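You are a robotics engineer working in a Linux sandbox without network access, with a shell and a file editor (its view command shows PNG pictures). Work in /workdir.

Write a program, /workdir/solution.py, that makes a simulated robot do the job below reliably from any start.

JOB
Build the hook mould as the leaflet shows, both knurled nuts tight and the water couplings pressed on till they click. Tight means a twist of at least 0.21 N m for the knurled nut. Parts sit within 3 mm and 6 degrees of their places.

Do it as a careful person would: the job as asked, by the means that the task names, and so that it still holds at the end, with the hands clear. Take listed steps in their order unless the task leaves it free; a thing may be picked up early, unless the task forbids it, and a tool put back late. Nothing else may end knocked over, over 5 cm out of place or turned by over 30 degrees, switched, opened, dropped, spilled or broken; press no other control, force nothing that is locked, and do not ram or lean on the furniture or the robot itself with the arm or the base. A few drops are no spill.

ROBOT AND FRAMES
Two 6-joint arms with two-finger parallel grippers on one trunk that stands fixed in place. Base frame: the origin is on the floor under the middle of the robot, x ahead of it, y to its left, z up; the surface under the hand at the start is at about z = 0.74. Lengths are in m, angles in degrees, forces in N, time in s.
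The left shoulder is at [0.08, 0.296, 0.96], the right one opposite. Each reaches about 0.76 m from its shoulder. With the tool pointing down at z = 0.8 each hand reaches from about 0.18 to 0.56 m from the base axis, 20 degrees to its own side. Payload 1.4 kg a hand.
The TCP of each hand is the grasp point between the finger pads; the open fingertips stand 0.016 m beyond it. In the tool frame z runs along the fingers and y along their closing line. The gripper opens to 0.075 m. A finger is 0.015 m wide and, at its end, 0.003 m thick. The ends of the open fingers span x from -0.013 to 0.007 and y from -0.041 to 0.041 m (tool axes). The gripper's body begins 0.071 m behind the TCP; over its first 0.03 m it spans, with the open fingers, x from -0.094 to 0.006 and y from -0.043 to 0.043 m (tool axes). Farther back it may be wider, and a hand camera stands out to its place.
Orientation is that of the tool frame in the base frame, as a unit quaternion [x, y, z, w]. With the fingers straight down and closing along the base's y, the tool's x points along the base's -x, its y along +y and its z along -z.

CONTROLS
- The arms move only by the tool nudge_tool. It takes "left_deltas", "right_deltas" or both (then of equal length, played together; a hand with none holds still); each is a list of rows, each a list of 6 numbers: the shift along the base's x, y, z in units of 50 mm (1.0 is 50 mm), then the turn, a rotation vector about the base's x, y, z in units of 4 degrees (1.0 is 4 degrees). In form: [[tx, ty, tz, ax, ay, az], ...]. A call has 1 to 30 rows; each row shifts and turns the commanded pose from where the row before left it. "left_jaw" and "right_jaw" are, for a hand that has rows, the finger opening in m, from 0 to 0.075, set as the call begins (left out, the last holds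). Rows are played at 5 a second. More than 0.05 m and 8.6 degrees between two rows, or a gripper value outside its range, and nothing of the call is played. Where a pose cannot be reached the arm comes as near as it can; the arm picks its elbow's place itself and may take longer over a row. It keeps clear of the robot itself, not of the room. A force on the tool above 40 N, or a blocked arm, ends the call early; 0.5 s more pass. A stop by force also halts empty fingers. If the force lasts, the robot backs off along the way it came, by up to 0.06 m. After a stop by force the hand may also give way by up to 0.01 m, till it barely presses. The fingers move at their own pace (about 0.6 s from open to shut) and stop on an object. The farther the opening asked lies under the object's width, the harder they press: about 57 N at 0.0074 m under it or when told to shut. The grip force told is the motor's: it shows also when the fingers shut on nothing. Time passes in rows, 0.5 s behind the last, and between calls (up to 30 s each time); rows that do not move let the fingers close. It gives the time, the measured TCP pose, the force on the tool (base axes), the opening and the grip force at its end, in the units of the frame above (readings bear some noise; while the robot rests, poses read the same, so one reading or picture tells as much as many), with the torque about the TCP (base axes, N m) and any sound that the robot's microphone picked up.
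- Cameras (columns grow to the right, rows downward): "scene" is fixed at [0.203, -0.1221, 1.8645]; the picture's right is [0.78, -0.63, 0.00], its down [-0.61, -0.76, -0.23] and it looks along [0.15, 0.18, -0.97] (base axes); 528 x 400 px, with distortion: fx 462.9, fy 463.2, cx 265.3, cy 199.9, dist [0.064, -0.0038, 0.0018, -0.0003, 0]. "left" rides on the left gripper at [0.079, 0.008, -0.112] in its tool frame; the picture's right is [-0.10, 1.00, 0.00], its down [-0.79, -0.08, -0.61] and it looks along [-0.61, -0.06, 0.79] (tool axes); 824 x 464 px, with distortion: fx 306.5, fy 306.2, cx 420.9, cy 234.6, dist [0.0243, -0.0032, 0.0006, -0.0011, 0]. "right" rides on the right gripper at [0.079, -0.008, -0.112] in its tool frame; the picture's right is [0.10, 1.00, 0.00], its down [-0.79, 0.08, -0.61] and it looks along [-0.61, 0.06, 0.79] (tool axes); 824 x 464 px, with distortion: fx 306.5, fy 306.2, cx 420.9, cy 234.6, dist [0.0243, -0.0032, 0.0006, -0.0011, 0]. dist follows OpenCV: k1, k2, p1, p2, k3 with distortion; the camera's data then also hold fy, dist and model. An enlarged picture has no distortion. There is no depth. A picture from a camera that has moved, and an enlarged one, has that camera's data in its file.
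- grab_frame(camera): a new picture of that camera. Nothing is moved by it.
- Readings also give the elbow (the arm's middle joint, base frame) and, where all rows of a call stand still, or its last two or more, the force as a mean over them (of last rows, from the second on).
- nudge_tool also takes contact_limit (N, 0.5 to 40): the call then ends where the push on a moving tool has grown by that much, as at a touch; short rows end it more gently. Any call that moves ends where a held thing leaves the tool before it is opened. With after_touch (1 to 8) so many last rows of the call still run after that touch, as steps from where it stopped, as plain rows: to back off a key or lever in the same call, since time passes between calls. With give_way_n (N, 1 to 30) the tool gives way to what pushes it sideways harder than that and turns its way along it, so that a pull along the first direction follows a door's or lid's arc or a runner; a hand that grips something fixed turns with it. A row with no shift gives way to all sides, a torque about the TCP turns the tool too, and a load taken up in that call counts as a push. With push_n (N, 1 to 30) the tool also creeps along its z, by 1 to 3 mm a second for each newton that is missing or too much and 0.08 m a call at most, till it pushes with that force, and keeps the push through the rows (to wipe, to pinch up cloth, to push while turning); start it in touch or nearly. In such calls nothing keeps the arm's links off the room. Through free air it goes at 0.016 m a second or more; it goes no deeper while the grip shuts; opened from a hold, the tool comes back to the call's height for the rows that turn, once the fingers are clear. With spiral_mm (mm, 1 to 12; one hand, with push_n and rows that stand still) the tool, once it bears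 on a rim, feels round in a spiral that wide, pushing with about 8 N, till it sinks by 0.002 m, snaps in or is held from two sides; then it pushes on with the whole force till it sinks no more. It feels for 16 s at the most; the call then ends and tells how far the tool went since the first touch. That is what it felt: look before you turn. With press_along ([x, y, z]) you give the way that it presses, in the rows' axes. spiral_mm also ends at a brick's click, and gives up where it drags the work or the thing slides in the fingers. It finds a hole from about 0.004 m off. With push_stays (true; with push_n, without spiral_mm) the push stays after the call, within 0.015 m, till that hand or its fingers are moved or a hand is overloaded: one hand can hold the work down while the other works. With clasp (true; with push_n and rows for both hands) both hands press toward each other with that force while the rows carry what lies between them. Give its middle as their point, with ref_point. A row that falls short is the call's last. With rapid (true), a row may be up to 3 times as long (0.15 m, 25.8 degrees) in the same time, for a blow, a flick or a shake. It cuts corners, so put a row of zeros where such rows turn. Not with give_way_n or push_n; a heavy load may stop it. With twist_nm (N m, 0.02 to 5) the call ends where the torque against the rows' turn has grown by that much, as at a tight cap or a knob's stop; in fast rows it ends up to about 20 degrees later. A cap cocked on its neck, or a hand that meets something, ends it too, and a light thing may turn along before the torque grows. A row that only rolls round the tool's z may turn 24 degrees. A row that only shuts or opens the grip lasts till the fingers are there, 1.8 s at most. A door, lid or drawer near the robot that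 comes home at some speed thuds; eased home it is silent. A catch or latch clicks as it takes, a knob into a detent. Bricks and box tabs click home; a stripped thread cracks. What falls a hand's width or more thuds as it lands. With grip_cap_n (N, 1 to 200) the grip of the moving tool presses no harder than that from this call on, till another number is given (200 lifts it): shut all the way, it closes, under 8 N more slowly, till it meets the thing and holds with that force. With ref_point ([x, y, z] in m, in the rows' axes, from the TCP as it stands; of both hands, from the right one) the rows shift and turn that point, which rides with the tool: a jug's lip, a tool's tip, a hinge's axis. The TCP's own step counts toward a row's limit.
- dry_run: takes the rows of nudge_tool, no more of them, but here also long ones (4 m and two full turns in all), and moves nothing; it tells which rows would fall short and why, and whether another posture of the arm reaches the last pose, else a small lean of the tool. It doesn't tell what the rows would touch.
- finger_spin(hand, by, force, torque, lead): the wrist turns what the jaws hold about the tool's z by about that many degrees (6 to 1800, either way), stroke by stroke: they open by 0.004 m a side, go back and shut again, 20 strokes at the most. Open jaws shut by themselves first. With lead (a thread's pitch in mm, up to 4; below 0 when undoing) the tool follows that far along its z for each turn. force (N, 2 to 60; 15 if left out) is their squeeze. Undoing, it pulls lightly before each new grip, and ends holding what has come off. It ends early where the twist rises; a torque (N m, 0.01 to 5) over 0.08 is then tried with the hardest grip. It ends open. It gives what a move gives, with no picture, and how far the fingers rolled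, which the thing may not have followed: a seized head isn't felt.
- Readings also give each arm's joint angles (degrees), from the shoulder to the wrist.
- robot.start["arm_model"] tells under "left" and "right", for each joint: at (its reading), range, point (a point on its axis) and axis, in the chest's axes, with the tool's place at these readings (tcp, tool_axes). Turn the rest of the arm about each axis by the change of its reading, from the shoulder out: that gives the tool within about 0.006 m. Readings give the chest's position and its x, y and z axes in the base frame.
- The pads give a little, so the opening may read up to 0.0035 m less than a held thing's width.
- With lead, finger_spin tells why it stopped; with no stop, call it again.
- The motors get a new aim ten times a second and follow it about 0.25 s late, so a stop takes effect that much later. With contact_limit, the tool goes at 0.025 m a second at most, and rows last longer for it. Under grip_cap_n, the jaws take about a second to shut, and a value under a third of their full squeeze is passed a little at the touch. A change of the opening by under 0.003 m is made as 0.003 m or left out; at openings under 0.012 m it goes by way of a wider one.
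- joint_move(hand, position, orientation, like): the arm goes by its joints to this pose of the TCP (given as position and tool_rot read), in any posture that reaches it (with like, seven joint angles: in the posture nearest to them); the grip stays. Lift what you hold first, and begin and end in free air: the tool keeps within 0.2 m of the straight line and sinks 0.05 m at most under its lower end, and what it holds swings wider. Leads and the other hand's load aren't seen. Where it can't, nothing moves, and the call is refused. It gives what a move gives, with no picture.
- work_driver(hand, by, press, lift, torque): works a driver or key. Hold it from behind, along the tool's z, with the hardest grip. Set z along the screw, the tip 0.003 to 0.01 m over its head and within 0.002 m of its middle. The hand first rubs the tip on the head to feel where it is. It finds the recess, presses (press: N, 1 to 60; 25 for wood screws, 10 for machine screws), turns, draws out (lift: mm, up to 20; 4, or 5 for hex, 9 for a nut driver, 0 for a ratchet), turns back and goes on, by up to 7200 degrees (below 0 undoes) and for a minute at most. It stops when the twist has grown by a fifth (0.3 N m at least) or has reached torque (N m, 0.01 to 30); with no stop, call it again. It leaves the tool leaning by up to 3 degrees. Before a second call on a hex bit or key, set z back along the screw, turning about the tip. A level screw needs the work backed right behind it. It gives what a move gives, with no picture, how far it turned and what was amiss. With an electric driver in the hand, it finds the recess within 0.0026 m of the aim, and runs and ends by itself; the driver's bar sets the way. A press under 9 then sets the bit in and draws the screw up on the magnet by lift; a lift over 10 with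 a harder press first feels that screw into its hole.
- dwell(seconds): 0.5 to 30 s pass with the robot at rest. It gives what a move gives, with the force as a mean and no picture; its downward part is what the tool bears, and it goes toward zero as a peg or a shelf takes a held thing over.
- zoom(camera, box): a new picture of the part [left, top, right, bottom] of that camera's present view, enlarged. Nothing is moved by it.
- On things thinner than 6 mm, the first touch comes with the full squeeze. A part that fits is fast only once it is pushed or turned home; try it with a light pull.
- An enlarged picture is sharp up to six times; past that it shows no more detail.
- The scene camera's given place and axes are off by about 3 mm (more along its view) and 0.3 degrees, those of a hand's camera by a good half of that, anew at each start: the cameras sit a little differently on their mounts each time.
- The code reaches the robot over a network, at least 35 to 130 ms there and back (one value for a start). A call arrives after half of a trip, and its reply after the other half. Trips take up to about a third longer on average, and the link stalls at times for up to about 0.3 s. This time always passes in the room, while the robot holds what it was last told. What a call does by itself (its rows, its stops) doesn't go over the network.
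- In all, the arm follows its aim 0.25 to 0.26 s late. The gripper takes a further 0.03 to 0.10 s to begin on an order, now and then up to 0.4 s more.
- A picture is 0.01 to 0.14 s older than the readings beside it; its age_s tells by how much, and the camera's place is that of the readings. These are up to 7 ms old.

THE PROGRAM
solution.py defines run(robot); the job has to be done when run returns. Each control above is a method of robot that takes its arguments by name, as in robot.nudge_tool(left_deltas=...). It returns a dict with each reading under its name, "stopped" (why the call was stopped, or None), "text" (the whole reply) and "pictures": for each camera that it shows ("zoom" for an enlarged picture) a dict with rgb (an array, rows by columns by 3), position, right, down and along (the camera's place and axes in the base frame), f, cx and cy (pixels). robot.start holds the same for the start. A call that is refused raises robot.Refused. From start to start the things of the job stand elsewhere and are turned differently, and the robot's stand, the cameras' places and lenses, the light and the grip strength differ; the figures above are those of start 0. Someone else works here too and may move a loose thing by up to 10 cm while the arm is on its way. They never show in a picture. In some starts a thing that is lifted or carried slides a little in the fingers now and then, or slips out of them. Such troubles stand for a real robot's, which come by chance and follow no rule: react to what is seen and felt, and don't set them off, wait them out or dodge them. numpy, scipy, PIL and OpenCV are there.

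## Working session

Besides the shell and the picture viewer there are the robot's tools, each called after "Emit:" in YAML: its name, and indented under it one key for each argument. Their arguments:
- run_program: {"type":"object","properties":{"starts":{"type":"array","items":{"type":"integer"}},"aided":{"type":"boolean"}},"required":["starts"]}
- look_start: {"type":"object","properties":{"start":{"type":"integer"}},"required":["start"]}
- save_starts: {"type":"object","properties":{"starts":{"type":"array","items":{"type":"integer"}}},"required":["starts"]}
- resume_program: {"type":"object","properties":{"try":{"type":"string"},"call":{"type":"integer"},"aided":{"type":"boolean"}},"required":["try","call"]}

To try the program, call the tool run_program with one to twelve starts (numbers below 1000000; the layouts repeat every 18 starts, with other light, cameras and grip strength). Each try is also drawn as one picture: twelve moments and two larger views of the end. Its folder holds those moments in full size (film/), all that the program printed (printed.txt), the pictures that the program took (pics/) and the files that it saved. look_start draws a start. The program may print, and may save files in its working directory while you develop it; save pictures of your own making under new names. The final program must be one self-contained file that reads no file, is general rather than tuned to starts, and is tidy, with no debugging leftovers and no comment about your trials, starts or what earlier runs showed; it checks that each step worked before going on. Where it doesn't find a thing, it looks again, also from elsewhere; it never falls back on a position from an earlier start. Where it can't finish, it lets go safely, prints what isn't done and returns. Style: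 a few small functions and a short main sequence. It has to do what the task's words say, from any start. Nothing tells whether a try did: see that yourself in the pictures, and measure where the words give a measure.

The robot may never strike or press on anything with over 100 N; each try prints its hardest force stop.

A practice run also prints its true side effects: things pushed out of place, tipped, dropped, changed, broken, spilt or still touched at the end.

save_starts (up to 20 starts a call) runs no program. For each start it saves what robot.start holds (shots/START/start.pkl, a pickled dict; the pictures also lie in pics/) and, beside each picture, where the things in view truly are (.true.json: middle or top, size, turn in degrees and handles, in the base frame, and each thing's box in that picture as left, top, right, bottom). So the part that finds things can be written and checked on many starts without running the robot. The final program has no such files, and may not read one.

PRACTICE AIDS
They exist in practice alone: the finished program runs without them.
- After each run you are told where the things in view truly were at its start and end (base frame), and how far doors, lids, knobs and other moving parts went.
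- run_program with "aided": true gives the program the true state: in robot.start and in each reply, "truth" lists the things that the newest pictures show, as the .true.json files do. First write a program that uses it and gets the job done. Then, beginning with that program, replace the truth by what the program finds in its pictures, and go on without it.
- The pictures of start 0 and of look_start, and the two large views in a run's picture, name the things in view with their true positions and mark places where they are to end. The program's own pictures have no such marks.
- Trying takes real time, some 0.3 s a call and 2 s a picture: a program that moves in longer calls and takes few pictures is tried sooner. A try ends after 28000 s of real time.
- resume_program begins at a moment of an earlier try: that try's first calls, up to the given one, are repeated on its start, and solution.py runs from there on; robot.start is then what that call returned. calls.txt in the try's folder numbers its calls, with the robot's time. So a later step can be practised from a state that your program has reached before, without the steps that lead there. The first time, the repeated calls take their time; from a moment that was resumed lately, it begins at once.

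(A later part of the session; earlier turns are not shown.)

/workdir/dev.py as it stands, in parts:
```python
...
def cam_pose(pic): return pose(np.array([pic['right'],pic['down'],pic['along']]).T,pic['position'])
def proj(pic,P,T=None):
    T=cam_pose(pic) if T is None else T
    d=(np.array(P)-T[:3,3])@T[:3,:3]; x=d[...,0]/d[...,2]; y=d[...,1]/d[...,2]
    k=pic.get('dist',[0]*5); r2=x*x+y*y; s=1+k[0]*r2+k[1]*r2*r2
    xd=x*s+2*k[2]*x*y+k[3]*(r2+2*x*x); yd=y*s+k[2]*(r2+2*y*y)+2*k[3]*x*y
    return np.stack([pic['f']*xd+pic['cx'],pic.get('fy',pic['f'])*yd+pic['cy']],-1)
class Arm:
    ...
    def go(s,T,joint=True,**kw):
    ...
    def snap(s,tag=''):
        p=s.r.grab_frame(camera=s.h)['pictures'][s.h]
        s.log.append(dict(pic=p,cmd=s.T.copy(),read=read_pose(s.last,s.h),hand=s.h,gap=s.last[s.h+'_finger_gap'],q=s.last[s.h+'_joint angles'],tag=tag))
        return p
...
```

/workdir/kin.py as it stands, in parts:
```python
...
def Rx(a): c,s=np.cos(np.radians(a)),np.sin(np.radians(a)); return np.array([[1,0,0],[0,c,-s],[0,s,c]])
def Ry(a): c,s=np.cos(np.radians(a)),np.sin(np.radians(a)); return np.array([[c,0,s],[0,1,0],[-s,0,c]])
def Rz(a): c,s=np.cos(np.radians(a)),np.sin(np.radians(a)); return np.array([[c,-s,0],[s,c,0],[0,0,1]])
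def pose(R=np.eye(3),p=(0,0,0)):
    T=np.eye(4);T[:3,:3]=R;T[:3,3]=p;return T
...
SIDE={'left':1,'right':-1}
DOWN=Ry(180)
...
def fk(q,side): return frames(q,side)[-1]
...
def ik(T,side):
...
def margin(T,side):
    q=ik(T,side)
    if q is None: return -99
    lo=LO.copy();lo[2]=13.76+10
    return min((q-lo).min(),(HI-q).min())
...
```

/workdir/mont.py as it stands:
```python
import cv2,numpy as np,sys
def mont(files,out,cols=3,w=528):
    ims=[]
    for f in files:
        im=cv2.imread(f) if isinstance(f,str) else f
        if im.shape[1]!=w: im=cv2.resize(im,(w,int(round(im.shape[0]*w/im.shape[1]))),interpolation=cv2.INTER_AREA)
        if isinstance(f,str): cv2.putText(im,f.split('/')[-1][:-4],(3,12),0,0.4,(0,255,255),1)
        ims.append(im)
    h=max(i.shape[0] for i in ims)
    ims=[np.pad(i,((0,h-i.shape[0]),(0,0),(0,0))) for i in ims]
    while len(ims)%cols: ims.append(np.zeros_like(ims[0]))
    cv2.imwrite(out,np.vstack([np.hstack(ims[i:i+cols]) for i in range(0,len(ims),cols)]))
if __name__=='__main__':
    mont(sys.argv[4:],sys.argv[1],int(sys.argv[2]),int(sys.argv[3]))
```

View /workdir/tmp/z.png

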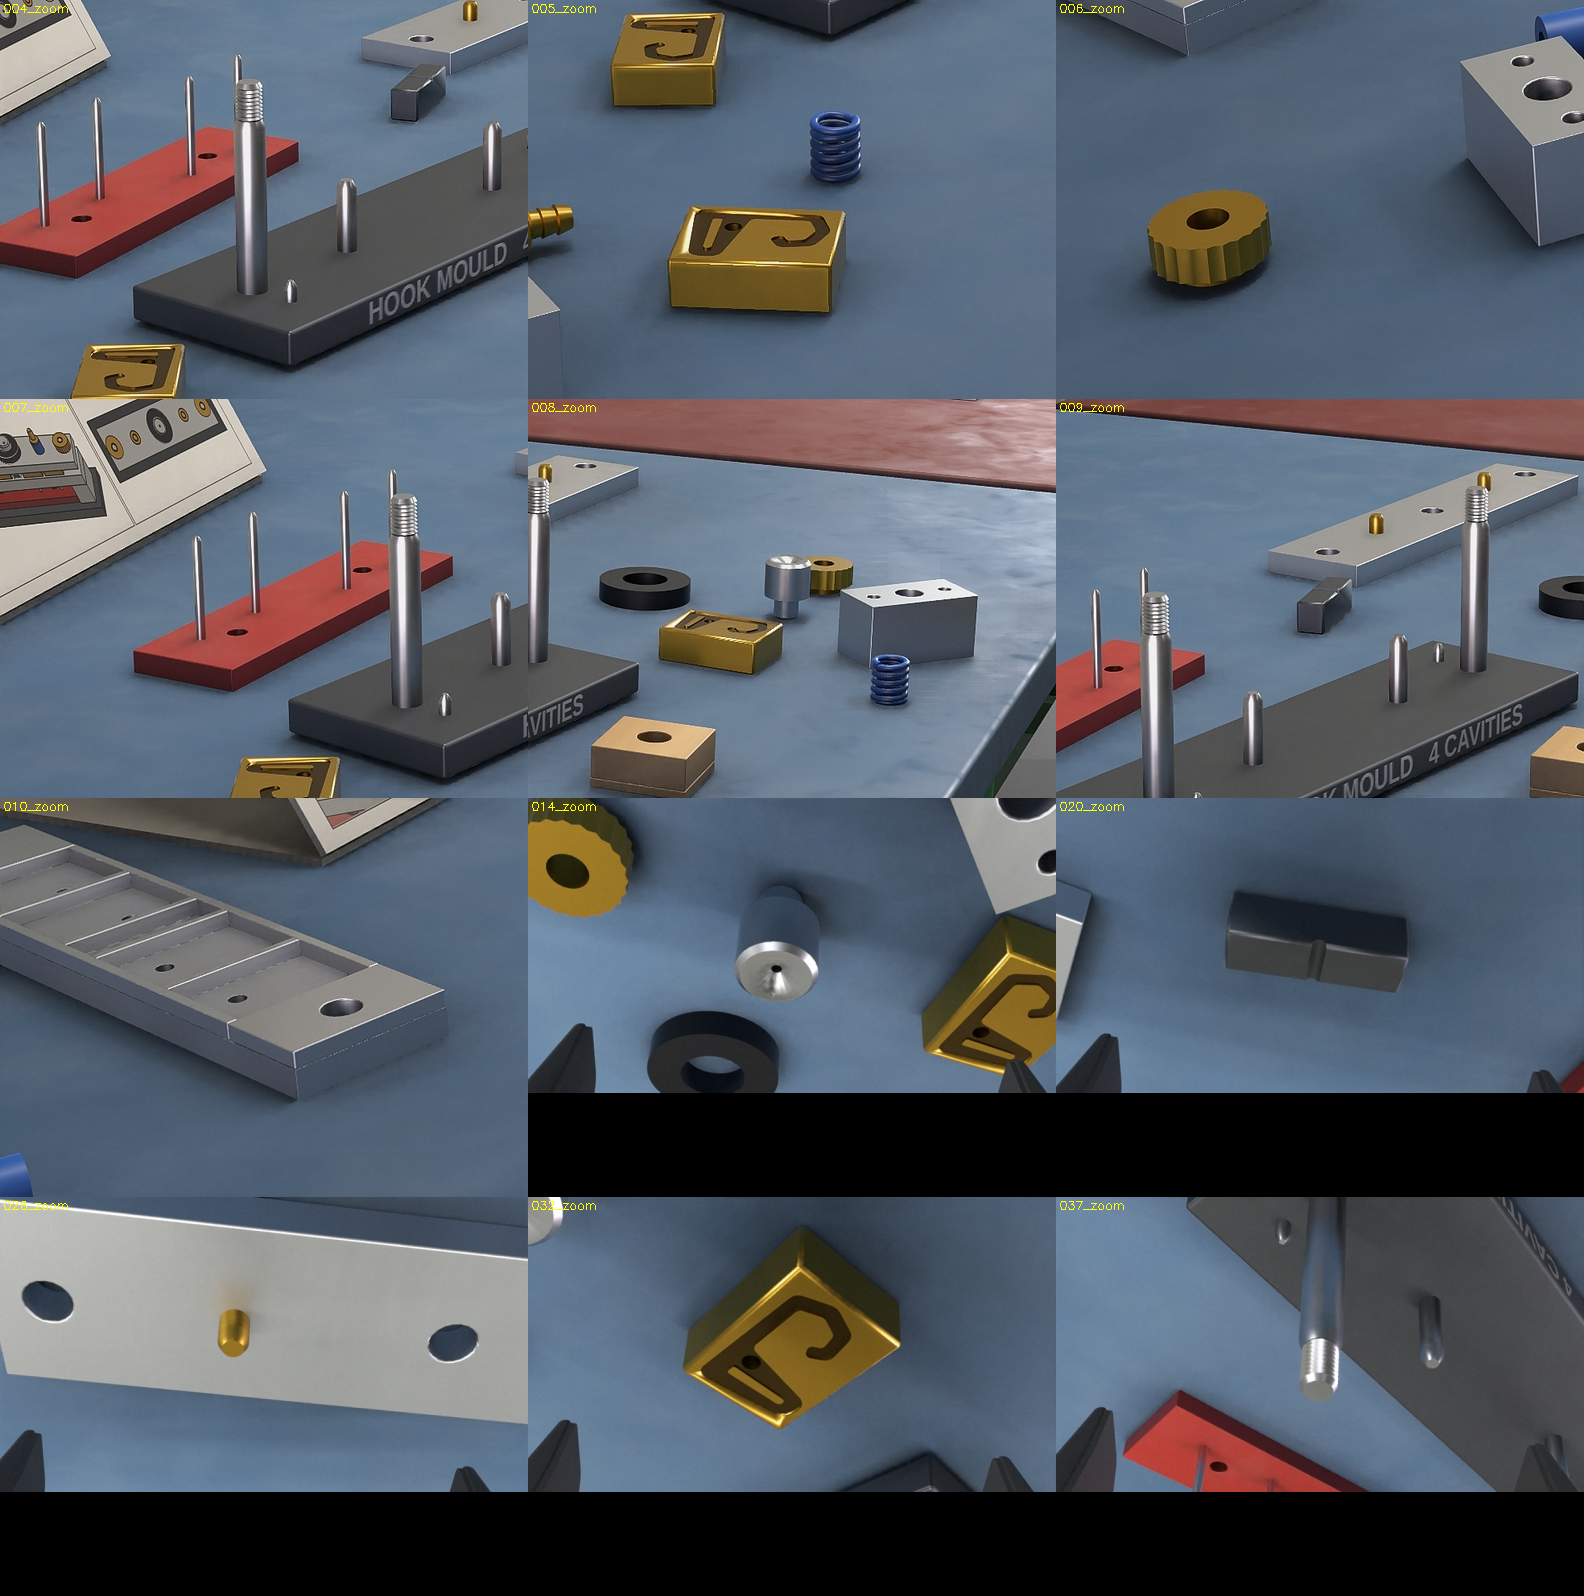

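```bash
cd /workdir; cat > meas.py <<'EOF'
from dev import *
import json
np.set_printoptions(precision=1,suppress=True,linewidth=200)
def load(f):
    p=json.load(open(f+'.json')); p={k:(np.array(v) if isinstance(v,list) else v) for k,v in p.items()}
    p['rgb']=cv2.imread(f+'.png')[...,::-1].copy(); return p
def rect(f,c,yaw,z,w,h,s=8):
    p=load(f); xs=(np.arange(w*s)+.5)/s-w/2; ys=h/2-(np.arange(h*s)+.5)/s
    X,Y=np.meshgrid(xs,ys); P=np.stack([X,Y,0*X],-1)/1000@Rz(yaw).T+[c[0],c[1],0.74+z/1000]
    u=proj(p,P).astype(np.float32); im=cv2.remap(p['rgb'][...,::-1].copy(),u[...,0],u[...,1],cv2.INTER_CUBIC)
    return im
def back(f,uv,z,c,yaw):
    p=load(f);T=cam_pose(p);uv=np.array(uv,float)
    d=np.stack([(uv[:,0]-p['cx'])/p['f'],(uv[:,1]-p['cy'])/p['f'],np.ones(len(uv))],-1)@T[:3,:3].T
    z=np.array(z)*np.ones(len(uv)); P=T[:3,3]+d*((0.74+z/1000-T[2,3])/d[:,2])[:,None]
    return ((P-[c[0],c[1],0.74])@Rz(yaw))[:,:2]*1000
if __name__=='__main__':
    D='runs/005_start12/pics/'
    print('base',back(D+'005_zoom',[(184,88),(117,266),(209,192),(176,107),(347,227),(193,234)],[14,14,14,98,14,14],(0.402,0.081),-90))
    print('base',back(D+'006_zoom',[(419,153),(367,342),(332,231),(336,154),(188,191)],[14,14,14,98,14],(0.402,0.081),-90))
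    print('spacer',back(D+'007_zoom',[(257,102),(190,149),(271,262),(338,214),(236,143),(263,181),(292,220)],30,(0.307,0.241),-37))
    print('ej',back(D+'008_zoom',[(75,120),(48,225),(471,298),(492,192),(153,187),(388,229),(124,165),(219,180),(321,236),(418,253)],10,(0.554,0.085),95))
    print('pk',back(D+'009_zoom',[(154,97),(100,210),(161,162),(228,124),(180,230),(312,146),(265,248),(319,148),(404,171),(411,173),(445,183),(452,185),(271,177),(363,201),(454,264)],[16]*12+[10]*3,(0.501,0.312),-90))
    print('cv',back(D+'013_zoom',[(434,149),(423,278),(122,161),(391,207),(270,187)],12,(0.541,-0.16),-85))
    print('ins',back(D+'012_zoom',[(320,108),(441,139),(419,226),(296,196),(352,146)],16,(0.382,-0.153),-180))
    ims=[rect(D+'012_zoom',(0.382,-0.153),-180,16,56,64),rect(D+'011_zoom',(0.268,0.138),92,16,36,64),rect(D+'016_zoom',(0.365,0.462),0,8,64,64)]
    cv2.imwrite('tmp/z.png',np.hstack(ims))
EOF
python3 meas.py | tr -d '\n' | sed 's/]]/]]\n/g'
```

```text
base [[-129.1   42.4] [-129.   -35.7] [-104.9    3. ] [-104.1    2.1] [ -48.6    3.4] [-105.1  -15.3]]
base [[131.8  41.5] [131.9 -37.7] [107.6   1.6] [107.6   1. ] [ 49.9   2.5]]
spacer [[ 17.9  28.9] [-12.   28.2] [-11.5 -27.6] [ 18.1 -27. ] [  2.9  19.8] [  2.9   0.9] [  3.3 -18.6]]
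ej [[ 86.1 -28. ] [ 86.1  21.5] [-88.9  22.5] [-89.2 -26.5] [ 47.7  -3.4] [-50.4  -2. ] [ 61.6 -11.2] [ 21.8 -11.5] [-24.2   6.1] [-64.4   6.5]]
pk [[-119.1   32.1] [-119.8  -22.6] [-104.6    4.6] [ -85.    28.4] [ -85.1  -22.4] [ -48.1   28. ] [ -49.1  -20.9] [ -45.    27.9] [  -7.8   27.1] [  -4.8   27. ] [  10.2   26.4] [  13.2   26.3] [ -61.6   12.8] [ -21.4   12.4] [  24.3   -4.7]]
cv [[121.9  29.3] [122.  -26.4] [  1.5   1.6] [107.3   1.3] [ 59.9   1.1]]
ins [[-18.8 -22.4] [-19.1  24.2] [ 16.1  23.4] [ 17.1 -23.3] [ -7.5  -7.5]]
```

View /workdir/tmp/z.png

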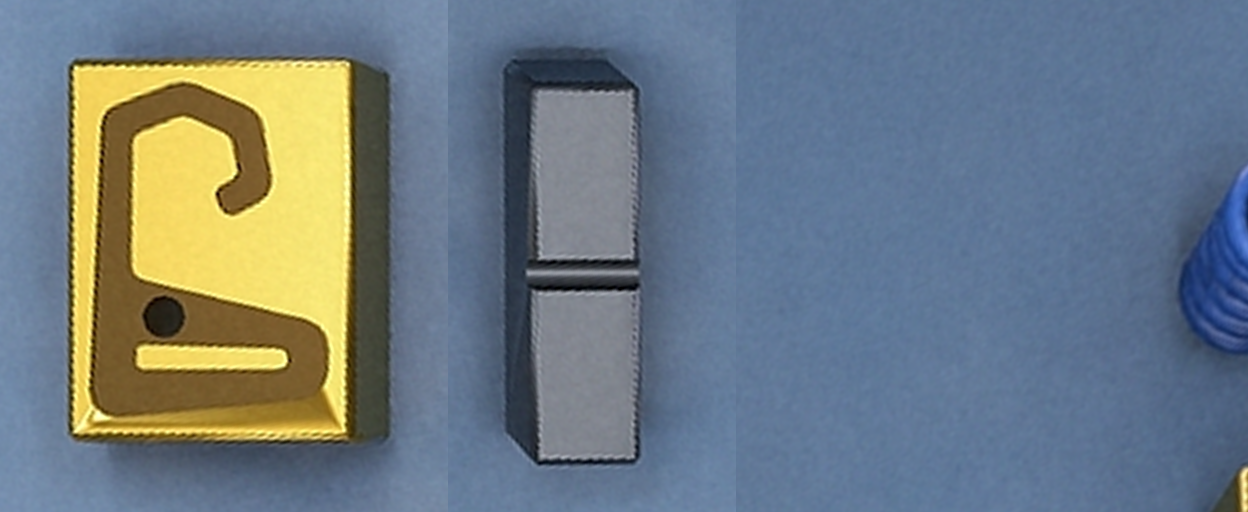

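```bash
cd /workdir; cat > solution.py <<'EOF'
import sys; sys.path.insert(0,'/workdir')
from dev import *
def run(robot):
    rng=np.random.default_rng(1)
    A={h:Arm(robot,h) for h in SIDE}
    def park(a): a.go(fk([30*a.side,-20,75,85,0,0],a.side))
    for a in A.values(): park(a)
    for h,a in A.items():
        s=a.side
        Ts=[pose(Rz(0)@Ry(-t)@DOWN,[x,y*s,z]) for x,y,z,t in ((0.34,0.1,1.0,0),(0.24,0.27,1.0,0),(0.42,0.27,0.98,0),(0.52,0.27,0.98,15))]
        while len(Ts)<20:
            p=np.array([rng.uniform(0.25,0.52),s*rng.uniform(-0.1,0.4),rng.uniform(0.87,0.97)])
            aim=np.degrees(np.arctan2(0-p[1],0.5-p[0]))
            T=pose(Rz(aim+rng.uniform(-60,60))@Ry(-rng.uniform(-10,25))@Rx(rng.uniform(-10,10))@DOWN,p)
            if margin(T,s)>5 and (T@[0.079,0,-0.112,1])[0]>0.2: Ts.append(T)
        for T in Ts:
            up=a.T.copy()
            a.go(T); a.snap()
        # same pose from both sides
        T=pose(Rz(-30*s)@DOWN,[0.38,0.08*s,0.9]); q=ik(T,s)
        for sg in (1,-1,1,-1):
            a.go(fk(q+sg*np.array([3,3,-3,4,4,4]),s)); a.go(T); a.snap('rep')
        a.go(T,**{h+'_jaw':0.0}); a.go(T); a.snap('shut')
        a.go(T,**{h+'_jaw':0.04}); a.go(T); a.snap('half')
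        park(a)
    pickle.dump({h:a.log for h,a in A.items()},open('data.pkl','wb'))
EOF
```

```text
(no output)
```

Emit:
run_program:
  starts: [12,5,14]

```text
start 12: the program ran to its end; ended at 119 s after 120 calls; force stops 0; side effects: none; picture: runs/010_start12/film.png
truly, at the start (base frame, m): mould base middle [0.402, 0.081, 0.789], turned -90.0 degrees; spacer block middle [0.307, 0.241, 0.755], turned -37.0 degrees; return spring middle [0.395, 0.462, 0.75], turned 0.0 degrees; spacer block middle [0.27, -0.151, 0.755], turned 113.0 degrees; return spring middle [0.307, 0.102, 0.75], turned 101.0 degrees; ejector plate middle [0.554, 0.085, 0.767], turned 95.0 degrees; pocket plate middle [0.501, 0.312, 0.748], turned -90.0 degrees; cavity insert middle [0.258, -0.058, 0.748], turned -155.0 degrees; cavity insert middle [0.408, 0.41, 0.748], turned -178.0 degrees; cavity insert middle [0.382, -0.153, 0.748], turned -180.0 degrees; cavity insert middle [0.34, -0.088, 0.748], turned -101.0 degrees; runner bar middle [0.268, 0.138, 0.748], turned 92.0 degrees; cover plate middle [0.541, -0.16, 0.751], turned -85.0 degrees; sprue bush middle [0.334, -0.29, 0.755], turned 87.0 degrees; locating ring middle [0.454, -0.27, 0.745], turned 163.0 degrees; knurled nut middle [0.593, 0.326, 0.747], turned 77.0 degrees
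truly, at the end (base frame, m): mould base middle [0.402, 0.081, 0.789], turned -90.0 degrees; spacer block middle [0.307, 0.241, 0.755], turned -37.0 degrees; return spring middle [0.395, 0.462, 0.75], turned 0.0 degrees; spacer block middle [0.27, -0.151, 0.755], turned 113.0 degrees; return spring middle [0.307, 0.102, 0.75], turned 101.0 degrees; ejector plate middle [0.554, 0.085, 0.767], turned 95.0 degrees; pocket plate middle [0.501, 0.312, 0.748], turned -90.0 degrees; cavity insert middle [0.258, -0.058, 0.748], turned -155.0 degrees; cavity insert middle [0.408, 0.41, 0.748], turned -178.0 degrees; cavity insert middle [0.382, -0.153, 0.748], turned -180.0 degrees; cavity insert middle [0.34, -0.088, 0.748], turned -101.0 degrees; runner bar middle [0.268, 0.138, 0.748], turned 92.0 degrees; cover plate middle [0.541, -0.16, 0.751], turned -85.0 degrees; sprue bush middle [0.334, -0.29, 0.755], turned 87.0 degrees; locating ring middle [0.454, -0.27, 0.745], turned 163.0 degrees; knurled nut middle [0.593, 0.326, 0.747], turned 77.0 degrees

start 5: the program ran to its end; ended at 118 s after 120 calls; force stops 0; side effects: none; picture: runs/010_start5/film.png
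truly, at the start (base frame, m): mould base middle [0.344, 0.041, 0.789], turned -82.0 degrees; spacer block middle [0.21, 0.303, 0.755], turned 100.0 degrees; return spring middle [0.226, 0.238, 0.75], turned -128.0 degrees; spacer block middle [0.474, -0.043, 0.755], turned -65.0 degrees; return spring middle [0.245, -0.397, 0.75], turned 147.0 degrees; ejector plate middle [0.481, 0.097, 0.767], turned -94.0 degrees; pocket plate middle [0.378, 0.475, 0.748], turned -93.0 degrees; cavity insert middle [0.235, 0.421, 0.748], turned 7.0 degrees; cavity insert middle [0.452, 0.253, 0.748], turned 92.0 degrees; cavity insert middle [0.195, -0.092, 0.748], turned -119.0 degrees; cavity insert middle [0.341, -0.247, 0.748], turned -103.0 degrees; runner bar middle [0.342, 0.242, 0.748], turned -151.0 degrees; cover plate middle [0.512, -0.303, 0.751], turned -123.0 degrees; sprue bush middle [0.413, -0.138, 0.755], turned 96.0 degrees; locating ring middle [0.222, -0.242, 0.745], turned 65.0 degrees; knurled nut middle [0.498, 0.331, 0.747], turned 36.0 degrees
truly, at the end (base frame, m): mould base middle [0.344, 0.041, 0.789], turned -82.0 degrees; spacer block middle [0.21, 0.303, 0.755], turned 100.0 degrees; return spring middle [0.226, 0.238, 0.75], turned -128.0 degrees; spacer block middle [0.474, -0.043, 0.755], turned -65.0 degrees; return spring middle [0.245, -0.397, 0.75], turned 147.0 degrees; ejector plate middle [0.481, 0.097, 0.767], turned -94.0 degrees; pocket plate middle [0.378, 0.475, 0.748], turned -93.0 degrees; cavity insert middle [0.235, 0.421, 0.748], turned 7.0 degrees; cavity insert middle [0.452, 0.253, 0.748], turned 92.0 degrees; cavity insert middle [0.195, -0.092, 0.748], turned -119.0 degrees; cavity insert middle [0.341, -0.247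, 0.748], turned -103.0 degrees; runner bar middle [0.342, 0.242, 0.748], turned -151.0 degrees; cover plate middle [0.512, -0.303, 0.751], turned -123.0 degrees; sprue bush middle [0.413, -0.138, 0.755], turned 96.0 degrees; locating ring middle [0.222, -0.242, 0.745], turned 65.0 degrees; knurled nut middle [0.498, 0.331, 0.747], turned 36.0 degrees

start 14: the program ran to its end; ended at 120 s after 120 calls; force stops 0; side effects: none; picture: runs/010_start14/film.png
truly, at the start (base frame, m): mould base middle [0.458, 0.02, 0.789], turned 77.0 degrees; spacer block middle [0.429, 0.413, 0.755], turned 56.0 degrees; return spring middle [0.397, 0.255, 0.75], turned -129.0 degrees; spacer block middle [0.295, -0.209, 0.755], turned -46.0 degrees; return spring middle [0.286, -0.137, 0.75], turned 59.0 degrees; ejector plate middle [0.592, 0.015, 0.767], turned 86.0 degrees; pocket plate middle [0.688, 0.34, 0.748], turned -13.0 degrees; cavity insert middle [0.384, 0.331, 0.748], turned 110.0 degrees; cavity insert middle [0.486, 0.211, 0.748], turned 25.0 degrees; cavity insert middle [0.325, 0.123, 0.748], turned -64.0 degrees; cavity insert middle [0.373, -0.167, 0.748], turned 85.0 degrees; runner bar middle [0.547, -0.172, 0.748], turned -173.0 degrees; cover plate middle [0.564, -0.356, 0.751], turned -99.0 degrees; sprue bush middle [0.363, -0.244, 0.755], turned 7.0 degrees; locating ring middle [0.438, -0.248, 0.745], turned 23.0 degrees; knurled nut middle [0.486, 0.483, 0.747], turned -20.0 degrees
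truly, at the end (base frame, m): mould base middle [0.458, 0.02, 0.789], turned 77.0 degrees; spacer block middle [0.429, 0.413, 0.755], turned 56.0 degrees; return spring middle [0.397, 0.255, 0.75], turned -129.0 degrees; spacer block middle [0.295, -0.209, 0.755], turned -46.0 degrees; return spring middle [0.286, -0.137, 0.75], turned 59.0 degrees; ejector plate middle [0.592, 0.015, 0.767], turned 86.0 degrees; pocket plate middle [0.688, 0.34, 0.748], turned -13.0 degrees; cavity insert middle [0.384, 0.331, 0.748], turned 110.0 degrees; cavity insert middle [0.486, 0.211, 0.748], turned 25.0 degrees; cavity insert middle [0.325, 0.123, 0.748], turned -64.0 degrees; cavity insert middle [0.373, -0.167, 0.748], turned 85.0 degrees; runner bar middle [0.547, -0.172, 0.748], turned -173.0 degrees; cover plate middle [0.564, -0.356, 0.751], turned -99.0 degrees; sprue bush middle [0.363, -0.244, 0.755], turned 7.0 degrees; locating ring middle [0.438, -0.248, 0.745], turned 23.0 degrees; knurled nut middle [0.486, 0.483, 0.747], turned -20.0 degrees
```

```bash
cd /workdir; ls -d runs/* | tail -3; ls -la --time-style=full-iso runs/01*/solution.py runs/01*/data.pkl; d=$(ls -d runs/*start5 | tail -1); python3 mont.py tmp/z.png 3 528 $(ls $d/pics/*left.png | sed -n '2,7p')
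```

```text
runs/010_start12
runs/010_start14
runs/010_start5
-rw-r--r-- 1 agent agent 59690823 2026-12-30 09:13:57.957494147 +0000 runs/010_start12/data.pkl
-rw-r--r-- 1 agent agent     1264 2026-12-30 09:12:19.101406288 +0000 runs/010_start12/solution.py
-rw-r--r-- 1 agent agent 59690823 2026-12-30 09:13:57.393494123 +0000 runs/010_start14/data.pkl
-rw-r--r-- 1 agent agent     1264 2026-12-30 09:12:18.464959493 +0000 runs/010_start14/solution.py
-rw-r--r-- 1 agent agent 59690823 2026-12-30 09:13:58.221494158 +0000 runs/010_start5/data.pkl
-rw-r--r-- 1 agent agent     1264 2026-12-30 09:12:19.424104229 +0000 runs/010_start5/solution.py
```

View /workdir/tmp/z.png

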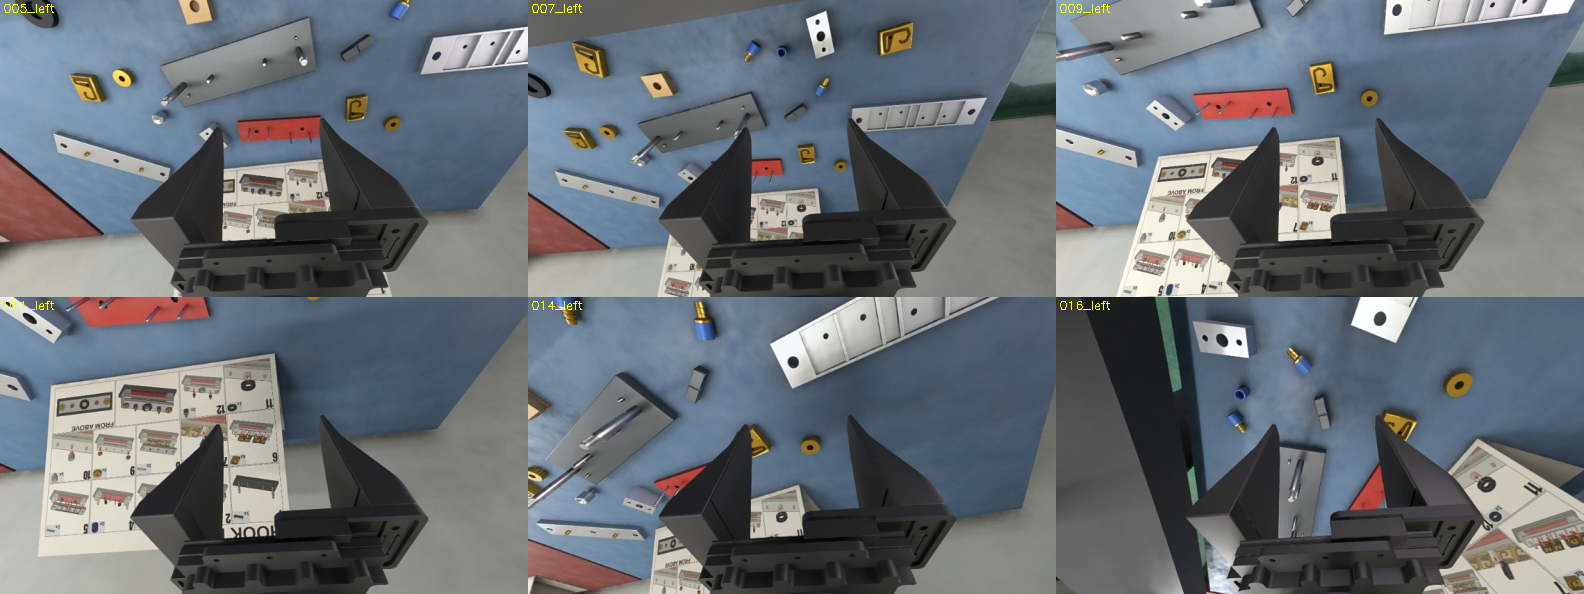

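```bash
mkdir -p /workdir/src; cd /workdir; cat > src/a_geometry.py <<'EOF'
import cv2
import numpy as np
from scipy.optimize import least_squares
from scipy.spatial import ConvexHull
from scipy.spatial.transform import Rotation

cv2.setNumThreads(1)

# ---------------------------------------------------------------- geometry

TABLE = 740.0


def turn(axis, degrees):
    """Rotation matrix about a coordinate axis (0, 1, 2)."""
    c, s = np.cos(np.radians(degrees)), np.sin(np.radians(degrees))
    i, j = (axis + 1) % 3, (axis + 2) % 3
    R = np.eye(3)
    R[i, i], R[i, j], R[j, i], R[j, j] = c, -s, s, c
    return R


def pose(p=(0, 0, 0), R=np.eye(3)):
    T = np.eye(4)
    T[:3, :3], T[:3, 3] = R, p
    return T


def flat(x, y, z, yaw=0.0):
    return pose((x, y, z), turn(2, yaw))


def inv(T):
    return pose(-T[:3, :3].T @ T[:3, 3], T[:3, :3].T)


def apply(T, points):
    return np.asarray(points, float) @ T[:3, :3].T + T[:3, 3]


def from_twist(v):
    """Pose from a shift and a rotation vector in degrees."""
    return pose(v[:3], cv2.Rodrigues(np.radians(np.asarray(v[3:], float)))[0])


def to_twist(T):
    return np.r_[T[:3, 3], Rotation.from_matrix(T[:3, :3]).as_rotvec(degrees=True)]


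def raised(T, height):
    return pose((0, 0, height)) @ T


def heading(T):
    return np.degrees(np.arctan2(T[1, 0], T[0, 0]))


def lean(T):
    return np.degrees(np.arccos(np.clip(T[2, 2], -1, 1)))


def norm(v):
    return np.linalg.norm(v, axis=-1)


class Shape:
    """Convex solids (for hiding and collisions) and the edges that a camera can see."""

    FACES = 18

    def __init__(self):
        self.corners, self.planes, self.rods = [], np.zeros((0, self.FACES, 4)), []
        self.points, self.steps = np.zeros((0, 3)), np.zeros((0, 3))

    def solid(self, corners):
        planes = np.unique(ConvexHull(corners).equations.round(5), axis=0)
        self.planes = np.r_[self.planes, [np.resize(planes, (self.FACES, 4))]]
        self.corners.append(np.array(corners, float))
        self.centres = np.array([(c.min(0) + c.max(0)) / 2 for c in self.corners])
        self.radii = np.array([norm(c - m).max() for c, m in zip(self.corners, self.centres)])
        self.low, self.high = np.vstack(self.corners).min(0), np.vstack(self.corners).max(0)
        return self

    def line(self, *path):
        for a, b in zip(np.array(path[:-1], float), np.array(path[1:], float)):
            n = int(np.ceil(norm(b - a) / (2.5 if norm(b - a) < 60 else 5)))
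            self.points = np.r_[self.points, a + (np.arange(n)[:, None] + 0.5) / n * (b - a)]
            self.steps = np.r_[self.steps, np.tile((b - a) / n, (n, 1))]
        return self

    def outline(self, corners, z):
        return self.line(*[(x, y, z) for x, y in corners + corners[:1]])

    def circle(self, x, y, r, z):
        a = np.linspace(0, 2 * np.pi, int(8 + 2 * r), endpoint=False)
        self.points = np.r_[self.points, np.c_[x + r * np.cos(a), y + r * np.sin(a), 0 * a + z]]
        self.steps = np.r_[self.steps, np.c_[-np.sin(a), np.cos(a), 0 * a] * r * a[1]]
        return self

    def block(self, x0, x1, y0, y1, z0, z1):
        return self.solid([(x, y, z) for x in (x0, x1) for y in (y0, y1) for z in (z0, z1)])

    def frame(self, length, width, z0, z1):
        corners = rectangle(0, length, width)
        for x, y in corners:
            self.line((x, y, z0), (x, y, z1))
        return self.outline(corners, z0).outline(corners, z1)

    def box(self, length, width, height):
        return self.block(-length / 2, length / 2, -width / 2, width / 2, 0, height).frame(length, width, 0, height)

    def rod(self, x, y, r, z0, z1, rims=()):
        a = np.arange(16) * np.pi / 8
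        self.solid([(x + r * c, y + r * s, z) for c, s in zip(np.cos(a), np.sin(a)) for z in (z0, z1)])
        self.rods += [(x, y, r, z) for z in np.arange(z0 + 1.25, z1, 2.5)]
        for z in rims:
            self.circle(x, y, r, z)
        return self

    def edges(self, eye):
        """Edge points and their steps along the edge, with the outlines of rods as seen from eye."""
        if not self.rods:
            return self.points, self.steps
        x, y, r, z = np.array(self.rods * 2).T
        side = np.repeat([1, -1], len(self.rods))
        away = np.maximum(np.hypot(eye[0] - x, eye[1] - y), r)
        a = np.arctan2(eye[1] - y, eye[0] - x) + side * np.arccos(r / away)
        outline = np.c_[x + r * np.cos(a), y + r * np.sin(a), z]
        return np.r_[self.points, outline], np.r_[self.steps, np.tile((0, 0, 2.5), (len(z), 1))]


def rectangle(x, length, width):
    return [(x + i * length / 2, j * width / 2) for i, j in ((-1, -1), (1, -1), (1, 1), (-1, 1))]


class Body:
    """Something with a pose that pictures can improve."""

    def __init__(self, kind, T, shape=None):
        self.kind, self.pose = kind, T
        self.shape = shape or SHAPES.get(kind)


EOF
cat > shapes_dev.py <<'EOF'
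D=dict(bl=262,bw=80,bh=14,px=106,pr=6,pz=83,tr=5.2,tz=96.5,ttr=4,gx=49,gr=4,gz=38,gtz=42,gtr=2.2,dy=19,dr=2.5,dz=20,
 sl=30,sw=56,sh=30,shr=6.6,sdy=19,sdr=3.1,
 el=176,ew=50,eh=10,ehr=4.5,e1=23,e2=63,ey=8.5,er=2,ez=52,
 kl=242,kw=56,kh=16,kf=10,k1=29,k2=69,kpl=37,kpw=49,kml=15,khr=6.6,ker=2.6,
 il=36,iw=48,ih=16,ix=-6.2,iy=-8.3,ir=2.5,
 rl=14,rw=48,rh=16,rg=2,
 cl=242,cw=56,ch=12,chr=6.6,cmr=6.6,cx=58,cr=3.6,cz=20,ctr=2,
 nr=14.7,nz=2,nh=14,nhr=5.2,ncr=10,
 ur=11,uz=11,uh=27.5,ut=29.5,utr=9,usr=6,uhr=1.5,
 gR=23,gh=10,gi=11.7,
 spr=8,sp0=1.3,sp1=17.7,spi=5.6,
 qr=8.5,qh=16,qhr=4,qcr=7,qch=19,qtr=3.6,qth=34,
 wl=38,wh=20,whr=7)
HOOK=[(-13.6,16.5),(-3.6,20.8),(5.8,15.8),(7.3,8),(2.4,4.2),(0.3,7),(3.4,10),(2.4,14),(-3.6,16.9),(-10.2,14.3),(-10.2,-3.3),(12.5,-9),(14.3,-13),(13,-17.8),(-12.5,-20.8),(-15.3,-18.5)]
def make(Shape,rectangle,d):
    globals().update(d)
    S={}
    s=S['base']=Shape().box(bl,bw,bh)
    for k in (-1,1):
        s.rod(k*px,0,pr,bh,pz,[bh]).rod(k*px,0,tr,pz,tz).circle(k*px,0,ttr,98)
        s.rod(k*gx,0,gr,bh,gz,[bh]).circle(k*gx,0,gtr,gtz).rod(k*px,k*dy,dr,bh,dz)
    S['spacer']=Shape().box(sl,sw,sh).circle(0,0,shr,sh).circle(0,sdy,sdr,sh).circle(0,-sdy,sdr,sh)
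    s=S['ejector']=Shape().box(el,ew,eh)
    for k in (-1,1):
        s.circle(k*gx,0,ehr,eh).rod(k*e1,-k*ey,er,eh,ez).rod(k*e2,-k*ey,er,eh,ez)
    s=S['pocket']=Shape().block(-kl/2,kl/2,-kw/2,kw/2,0,kf).frame(kl,kw,0,kh)
    pk=[(-k2,kpl),(-k1,kpl),(0,kml),(k1,kpl),(k2,kpl)]
    xs=[-kl/2]+[x+i*l/2 for x,l in pk for i in (-1,1)]+[kl/2]
    for x,l in pk: s.outline(rectangle(x,l,kpw),kh).outline(rectangle(x,l,kpw),kf)
    for a,b in zip(xs[::2],xs[1::2]): s.block(a,b,-kw/2,kw/2,kf,kh)
    for k in (-1,1):
        s.block(-kl/2,kl/2,k*kpw/2,k*kw/2,kf,kh).circle(k*px,0,khr,kh).circle(k*e1,-k*ey,ker,kf).circle(k*e2,-k*ey,ker,kf)
    S['insert']=Shape().box(il,iw,ih).circle(ix,iy,ir,ih).outline(HOOK,ih).outline([(-9.7,-12),(9,-12),(9,-15),(-9.7,-15)],ih)
    S['runner']=Shape().box(rl,rw,rh).line((-7,rg,rh),(7,rg,rh)).line((-7,-rg,rh),(7,-rg,rh))
    s=S['cover']=Shape().box(cl,cw,ch).circle(0,0,cmr,ch)
    for k in (-1,1): s.circle(k*px,0,chr,ch).rod(k*cx,0,cr,ch,cz,[ch]).circle(k*cx,0,ctr,22)
    S['nut']=Shape().rod(0,0,nr,nz,nh,[nz,nh]).rod(0,0,ncr,0,nz).circle(0,0,nhr,nh)
    S['bush']=Shape().rod(0,0,ur,uz,uh,[uz,uh]).rod(0,0,usr,0,uz,[0]).circle(0,0,utr,ut).circle(0,0,uhr,ut-2)
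    S['ring']=Shape().rod(0,0,gR,0,gh,[0,gh]).circle(0,0,gi,gh)
    S['spring']=Shape().rod(0,0,spr,sp0,sp1,[sp0,sp1]).circle(0,0,spi,sp1)
    S['coupling']=Shape().rod(0,0,qr,0,qh,[0,qh]).circle(0,0,qhr,0).rod(0,0,qcr,qh,qch,[qch]).rod(0,0,qtr,qch,qth,[qth])
    S['wood']=Shape().box(wl,wl,wh).circle(0,0,whr,wh)
    return S
EOF
cat > src/d_fit.py <<'EOF'
# ---------------------------------------------------------------- fitting shapes to pictures

class View:
    """A picture, taken by the camera `eye` (a Body, so that its pose can be fitted)."""

    def __init__(self, picture, eye):
        self.eye, self.rgb = eye, picture["rgb"]
        self.f = np.array([picture["f"], picture.get("fy", picture["f"])])
        self.centre = np.array([picture["cx"], picture["cy"]])
        self.dist = picture.get("dist", np.zeros(5))
        self.size = np.array(self.rgb.shape[1::-1])
        smooth = cv2.GaussianBlur(self.rgb.astype(np.float32), (0, 0), 0.7)
        self.gx, self.gy = (cv2.Sobel(smooth, -1, i, 1 - i, scale=1 / 8) for i in (1, 0))

    def project(self, points):
        p = apply(inv(self.eye.pose), points)
        x, y = (np.where(p[..., 2] > 20, p[..., i] / np.maximum(p[..., 2], 20), 2.0).clip(-2, 2) for i in (0, 1))
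        k1, k2, p1, p2, _ = self.dist
        r2 = x * x + y * y
        s = 1 + k1 * r2 + k2 * r2 * r2
        bent = x * s + 2 * p1 * x * y + p2 * (r2 + 2 * x * x), y * s + p1 * (r2 + 2 * y * y) + 2 * p2 * x * y
        return np.stack(bent, -1) * self.f + self.centre

    def inside(self, uv, border=3):
        return np.all((uv > border) & (uv < self.size - 1 - border), axis=-1)


def sample(image, uv):
    return cv2.remap(image, uv.astype(np.float32), None, cv2.INTER_LINEAR)


class Solids:
    """All convex solids of some bodies, in the base frame."""

    def __init__(self, bodies):
        self.centres = np.vstack([apply(b.pose, b.shape.centres) for b in bodies])
        self.radii = np.concatenate([b.shape.radii for b in bodies])
        self.planes = np.vstack([b.shape.planes @ inv(b.pose) for b in bodies])

    def hide(self, eye, points):
        """Which points cannot be seen from eye?"""
        rays, centres = points - eye, self.centres - eye
        along = (rays / norm(rays)[:, None]) @ centres.T
        near = (np.sum(centres ** 2, 1) - along ** 2 < self.radii ** 2) & (along - self.radii < norm(rays)[:, None])
        i, j = np.nonzero(near)
        height = (self.planes @ np.r_[eye, 1] + 0.25)[j]
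        rate = np.einsum("nkd,nd->nk", self.planes[j, :, :3], rays[i]) + 1e-9
        enter = np.where(rate < 0, -height / rate, 0).max(1, initial=0)
        leave = np.where(rate > 0, -height / rate, 1).min(1, initial=1)
        return np.bincount(i[enter < leave], minlength=len(points)) > 0

    def distance(self, points, limit=30.0):
        """A lower bound of each point's distance from the solids (below zero: inside), up to limit."""
        i, j = np.nonzero(norm(points[:, None] - self.centres) < self.radii + limit)
        out = np.full(len(points), limit)
        np.minimum.at(out, i, (np.einsum("nkd,nd->nk", self.planes[j, :, :3], points[i]) + self.planes[j, :, 3]).max(1))
        return out


class Edges:
    """The edges of some bodies that a view should show, and what the picture has across them."""

    def __init__(self, view, bodies, solids):
        self.view, self.bodies = view, bodies
        eye = view.eye.pose[:3, 3]
        local = [b.shape.edges(apply(inv(b.pose), eye)) for b in bodies]
        points = np.vstack([apply(b.pose, p) for b, (p, _) in zip(bodies, local)])
        steps = np.vstack([s @ b.pose[:3, :3].T for b, (_, s) in zip(bodies, local)])
        uv = view.project(points)
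        keep = np.flatnonzero(view.inside(uv))
        keep = keep[~solids.hide(eye, points[keep])]
        self.owner = np.repeat(np.arange(len(bodies)), [len(p) for p, _ in local])[keep]
        self.local, self.uv = np.vstack([p for p, _ in local])[keep], uv[keep]
        along = (view.project(points[keep] + 0.1 * steps[keep]) - self.uv) * 10
        self.weight = np.minimum(norm(along) / 5, 1)
        self.normal = along[:, ::-1] * (1, -1) / (norm(along)[:, None] + 1e-9)

    def search(self, reach):
        """Keep the strongest steps of colour within reach (pixels) of each edge point."""
        offsets = np.arange(-reach - 1, reach + 2.0)
        uv = self.uv[:, None] + self.normal[:, None] * offsets[:, None]
        gx, gy = sample(self.view.gx, uv), sample(self.view.gy, uv)
        nx, ny = self.normal[:, 0, None, None], self.normal[:, 1, None, None]
        across, along = norm(gx * nx + gy * ny), norm(gx * ny - gy * nx)
        a, b, c = across[:, :-2], across[:, 1:-1], across[:, 2:]
        peak = (b > a) & (b >= c) & (b > 1.6 * along[:, 1:-1]) & self.view.inside(uv[:, 1:-1], 1)
        strength = peak * b * b / (b * b + 30) * np.minimum(0.4 + b / 50, 1.3)
        place = offsets[1:-1] + 0.5 * (a - c) / np.minimum(a - 2 * b + c, -1e-6) * peak
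        best = np.argsort(-strength, axis=1)[:, :4]
        self.strength, self.place = (np.take_along_axis(v, best, 1) for v in (strength, place))
        return self

    def match(self, spread):
        """The points in the base frame, how far each is from its picture edge, and how sure that is."""
        poses = np.array([b.pose for b in self.bodies])[self.owner]
        points = np.einsum("nij,nj->ni", poses[:, :3, :3], self.local) + poses[:, :3, 3]
        gaps = self.place - np.sum((self.view.project(points) - self.uv) * self.normal, 1)[:, None]
        w = self.strength * np.exp(-0.5 * (gaps / spread) ** 2)
        return points, np.sum(w * gaps, 1) / (w.sum(1) + 1e-9), w.sum(1) / (w.sum(1) + 0.15)

    def slope(self, points):
        """Pixels across the edge for each mm that a point moves."""
        R = self.view.eye.pose[:3, :3]
        p = apply(inv(self.view.eye.pose), points)
        depth = np.maximum(p[:, 2:], 20)
        g = np.c_[self.normal, -np.sum(self.normal * p[:, :2], 1, keepdims=True) / depth]
        return g * self.view.f[0] / depth @ R.T


def twist_slope(T, points, slope):
    """Turn slopes per mm of point motion into slopes per twist of the frame T."""
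    return np.c_[slope @ T[:3, :3], np.radians(np.cross(points - T[:3, 3], slope) @ T[:3, :3])]


class Hint:
    """Expect a body at a pose (relative to an anchor, if given), within sigma along and about `axes`."""

    def __init__(self, body, sigma, T=None, anchor=None, axes=np.eye(4)):
        self.body, self.anchor, self.sigma, self.axes = body, anchor, np.array(sigma, float), axes
        self.pose = T if T is not None else (inv(anchor.pose) if anchor else np.eye(4)) @ body.pose

    def rows(self):
        expected = (self.anchor.pose @ self.pose if self.anchor else self.pose) @ self.axes
        here = self.body.pose @ self.axes
        slopes = {self.body: carry_twist(self.axes) / self.sigma[:, None]}
        if self.anchor:
            slopes[self.anchor] = -carry_twist(self.pose @ self.axes) / self.sigma[:, None]
        return -to_twist(inv(expected) @ here) / self.sigma, slopes


def carry_twist(T):
    """The matrix that gives, for a twist of a frame, the twist of the frame T that is fixed in it."""
    R = T[:3, :3].T
    return np.block([[R, R @ np.radians(np.cross(np.eye(3), T[:3, 3])).T], [np.zeros((3, 3)), R]])


def fit(views, bodies, hints, others=(), reaches=(8, 4, 2)):
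    """Move the hinted bodies and cameras until the bodies' edges lie on the pictures' edges.

    `others` only hide things. Returns, for each body, the share of its visible edge points that
    have a picture edge on them and the number of those points, and for each hinted one its covariance.
    """
    free = {b: slice(6 * i, 6 * i + 6) for i, b in enumerate(dict.fromkeys(h.body for h in hints))}
    information = np.eye(6 * len(free))
    for reach in reaches:
        solids = Solids([*bodies, *others])
        found = [e.search(reach) for e in (Edges(v, bodies, solids) for v in views) if len(e.uv)]
        for spread in np.geomspace(0.6 * reach, max(0.25 * reach, 0.7), 4) if free else ():
            rows = [edge_rows(e, spread, free) for e in found] + [hint_rows(h, free) for h in hints]
            J, r = np.vstack([j for j, _ in rows]), np.concatenate([r for _, r in rows])
            information = J.T @ J
            step = np.linalg.solve(information, J.T @ r)
            for body, columns in free.items():
                body.pose = body.pose @ from_twist(step[columns])
    hit, seen = np.zeros((2, len(bodies)))
    for e in found:
        hit += np.bincount(e.owner, e.weight * e.match(0.8)[2], len(bodies))
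        seen += np.bincount(e.owner, e.weight, len(bodies))
    covariance = np.linalg.inv(information)
    return Fit(dict(zip(bodies, hit / (seen + 1e-6))), dict(zip(bodies, seen)),
               {b: covariance[c, c] for b, c in free.items()})


class Fit:
    def __init__(self, share, seen, covariance):
        self.share, self.seen, self.covariance = share, seen, covariance


def edge_rows(edges, spread, free):
    points, gaps, sure = edges.match(spread)
    slope, J = edges.slope(points), np.zeros((len(gaps), 6 * len(free)))
    if edges.view.eye in free:
        J[:, free[edges.view.eye]] = -twist_slope(edges.view.eye.pose, points, slope)
    for i, body in enumerate(edges.bodies):
        if body in free:
            own = edges.owner == i
            J[own, free[body]] += twist_slope(body.pose, points[own], slope[own])
    w = np.sqrt(edges.weight * sure) / (1.3 * spread)
    return J * w[:, None], gaps * w


def hint_rows(hint, free):
    r, slopes = hint.rows()
    J = np.zeros((6, 6 * len(free)))
    for body, slope in slopes.items():
        if body in free:
            J[:, free[body]] = slope
    return J, r


EOF
cat > vdev.py <<'EOF'
import sys,json,pickle,glob,time
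exec(open('/workdir/src/a_geometry.py').read())
import shapes_dev
SHAPES=shapes_dev.make(Shape,rectangle,shapes_dev.D)
exec(open('/workdir/src/d_fit.py').read())
np.set_printoptions(precision=2,suppress=True,linewidth=200)
NAMES={'mould base':'base','spacer block':'spacer','return spring':'spring','ejector plate':'ejector','pocket plate':'pocket','cavity insert':'insert','runner bar':'runner','cover plate':'cover','sprue bush':'bush','locating ring':'ring','knurled nut':'nut'}
def truth(i):
    return [Body(NAMES[t['name']],flat(t['centre'][0]*1e3,t['centre'][1]*1e3,TABLE,t['yaw'])) for t in json.load(open(f'/workdir/shots/{i%18}/pics/000_scene.true.json'))['things']]
def load(f):
    p=json.load(open(f+'.json')); p={k:(np.array(v) if isinstance(v,list) else v) for k,v in p.items()}
    p['rgb']=cv2.imread(f+'.png')[...,::-1].copy(); return p
def cam_pose(p):
    U,_,V=np.linalg.svd(np.array([p['right'],p['down'],p['along']]).T); return pose(np.array(p['position'])*1e3,U@V)
def draw(view,bodies,others=(),s=2,box=None):
    im=cv2.resize(view.rgb[...,::-1],None,fx=s,fy=s,interpolation=cv2.INTER_CUBIC)
    e=Edges(view,bodies,Solids([*bodies,*others]))
    if len(e.uv):
        sure=e.search(2).match(0.8)[2]
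        for u,k in zip(e.uv,sure): cv2.circle(im,tuple(np.round(((u+.5)*s-.5)*8).astype(int)),8,(0,255,0) if k>0.5 else (255,0,255),-1,cv2.LINE_AA,3)
    if box is not None: im=im[box[1]*s:box[3]*s,box[0]*s:box[2]*s]
    return im
def shift_search(view,bodies,others=(),R=40,rolls=(-6,-4,-2,0,2,4,6)):
    gx,gy=view.gx,view.gy; xx=(gx*gx).sum(2);yy=(gy*gy).sum(2);xy=(gx*gy).sum(2);m=xx+yy+60
    B=cv2.GaussianBlur((xx-yy)/m,(0,0),1.5);C=cv2.GaussianBlur(2*xy/m,(0,0),1.5)
    B=np.pad(B,R);C=np.pad(C,R);T0=view.eye.pose;best=(-1,None)
    for r in rolls:
        view.eye.pose=T0@pose(R=turn(2,r)); e=Edges(view,bodies,Solids([*bodies,*others])); S=np.zeros((2*R+1,2*R+1))
        for (u,v),(nx,ny),w in zip(e.uv.round().astype(int),e.normal,e.weight): S+=w*((nx*nx-ny*ny)*B[v:v+2*R+1,u:u+2*R+1]+2*nx*ny*C[v:v+2*R+1,u:u+2*R+1])
        j,i=np.unravel_index(S.argmax(),S.shape)
        if S.max()>best[0]:
            c=e.uv.mean(0) if len(e.uv) else view.centre
            a=np.r_[(c-view.centre)/view.f,1];b=np.r_[(c+(i-R,j-R)-view.centre)/view.f,1]
            best=(S.max(),view.eye.pose@pose(R=Rotation.align_vectors([a],[b])[0].as_matrix()))
    view.eye.pose=best[1]
EOF
cat > t_dims.py <<'EOF'
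from vdev import *
from mont import mont
sets=[]
for st,fs in ((12,sorted(glob.glob('runs/005_start12/pics/*zoom.png'))),(14,sorted(glob.glob('runs/009_start14/pics/*zoom.png'))[:7])):
    ps=[load(f[:-4]) for f in fs]; eye=Body('cam',cam_pose(ps[0])); V=[View(p,eye) for p in ps]; B=truth(st)
    T0=eye.pose.copy()
    shift_search(V[0],B,rolls=(0,))
    hints=[Hint(eye,[4,4,6,.4,.4,.4],T0)]+[Hint(b,[.4,.4,.01,.01,.01,.4]) for b in B]
    r=fit(V,B,hints,reaches=(16,10,6,4,3))
    print(to_twist(inv(T0)@eye.pose),[(b.kind,round(r.share[b],2)) for b in B])
    sets.append((st,ps,eye.pose,[(b.kind,b.pose) for b in B]))
    mont([draw(v,B,s=1) for v in V][:9],f'tmp/z{st}.png',3,528)
pickle.dump(sets,open('tmp/sets.pkl','wb'))
EOF
python3 t_dims.py
```

```text
[-3.37 -2.99 -3.09 -0.24  0.09 -0.19] [('base', np.float64(0.7)), ('spacer', np.float64(0.83)), ('spring', np.float64(0.76)), ('spacer', np.float64(0.81)), ('spring', np.float64(0.74)), ('ejector', np.float64(0.84)), ('pocket', np.float64(0.81)), ('insert', np.float64(0.74)), ('insert', np.float64(0.7)), ('insert', np.float64(0.65)), ('insert', np.float64(0.59)), ('runner', np.float64(0.68)), ('cover', np.float64(0.78)), ('bush', np.float64(0.66)), ('ring', np.float64(0.89)), ('nut', np.float64(0.76))]
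[ 3.98 -3.25 -5.05 -0.17 -0.11  0.02] [('base', np.float64(0.61)), ('spacer', np.float64(0.82)), ('spring', np.float64(0.56)), ('spacer', np.float64(0.82)), ('spring', np.float64(0.63)), ('ejector', np.float64(0.76)), ('pocket', np.float64(0.69)), ('insert', np.float64(0.64)), ('insert', np.float64(0.69)), ('insert', np.float64(0.0)), ('insert', np.float64(0.7)), ('runner', np.float64(0.66)), ('cover', np.float64(0.77)), ('bush', np.float64(0.63)), ('ring', np.float64(0.88)), ('nut', np.float64(0.58))]
```

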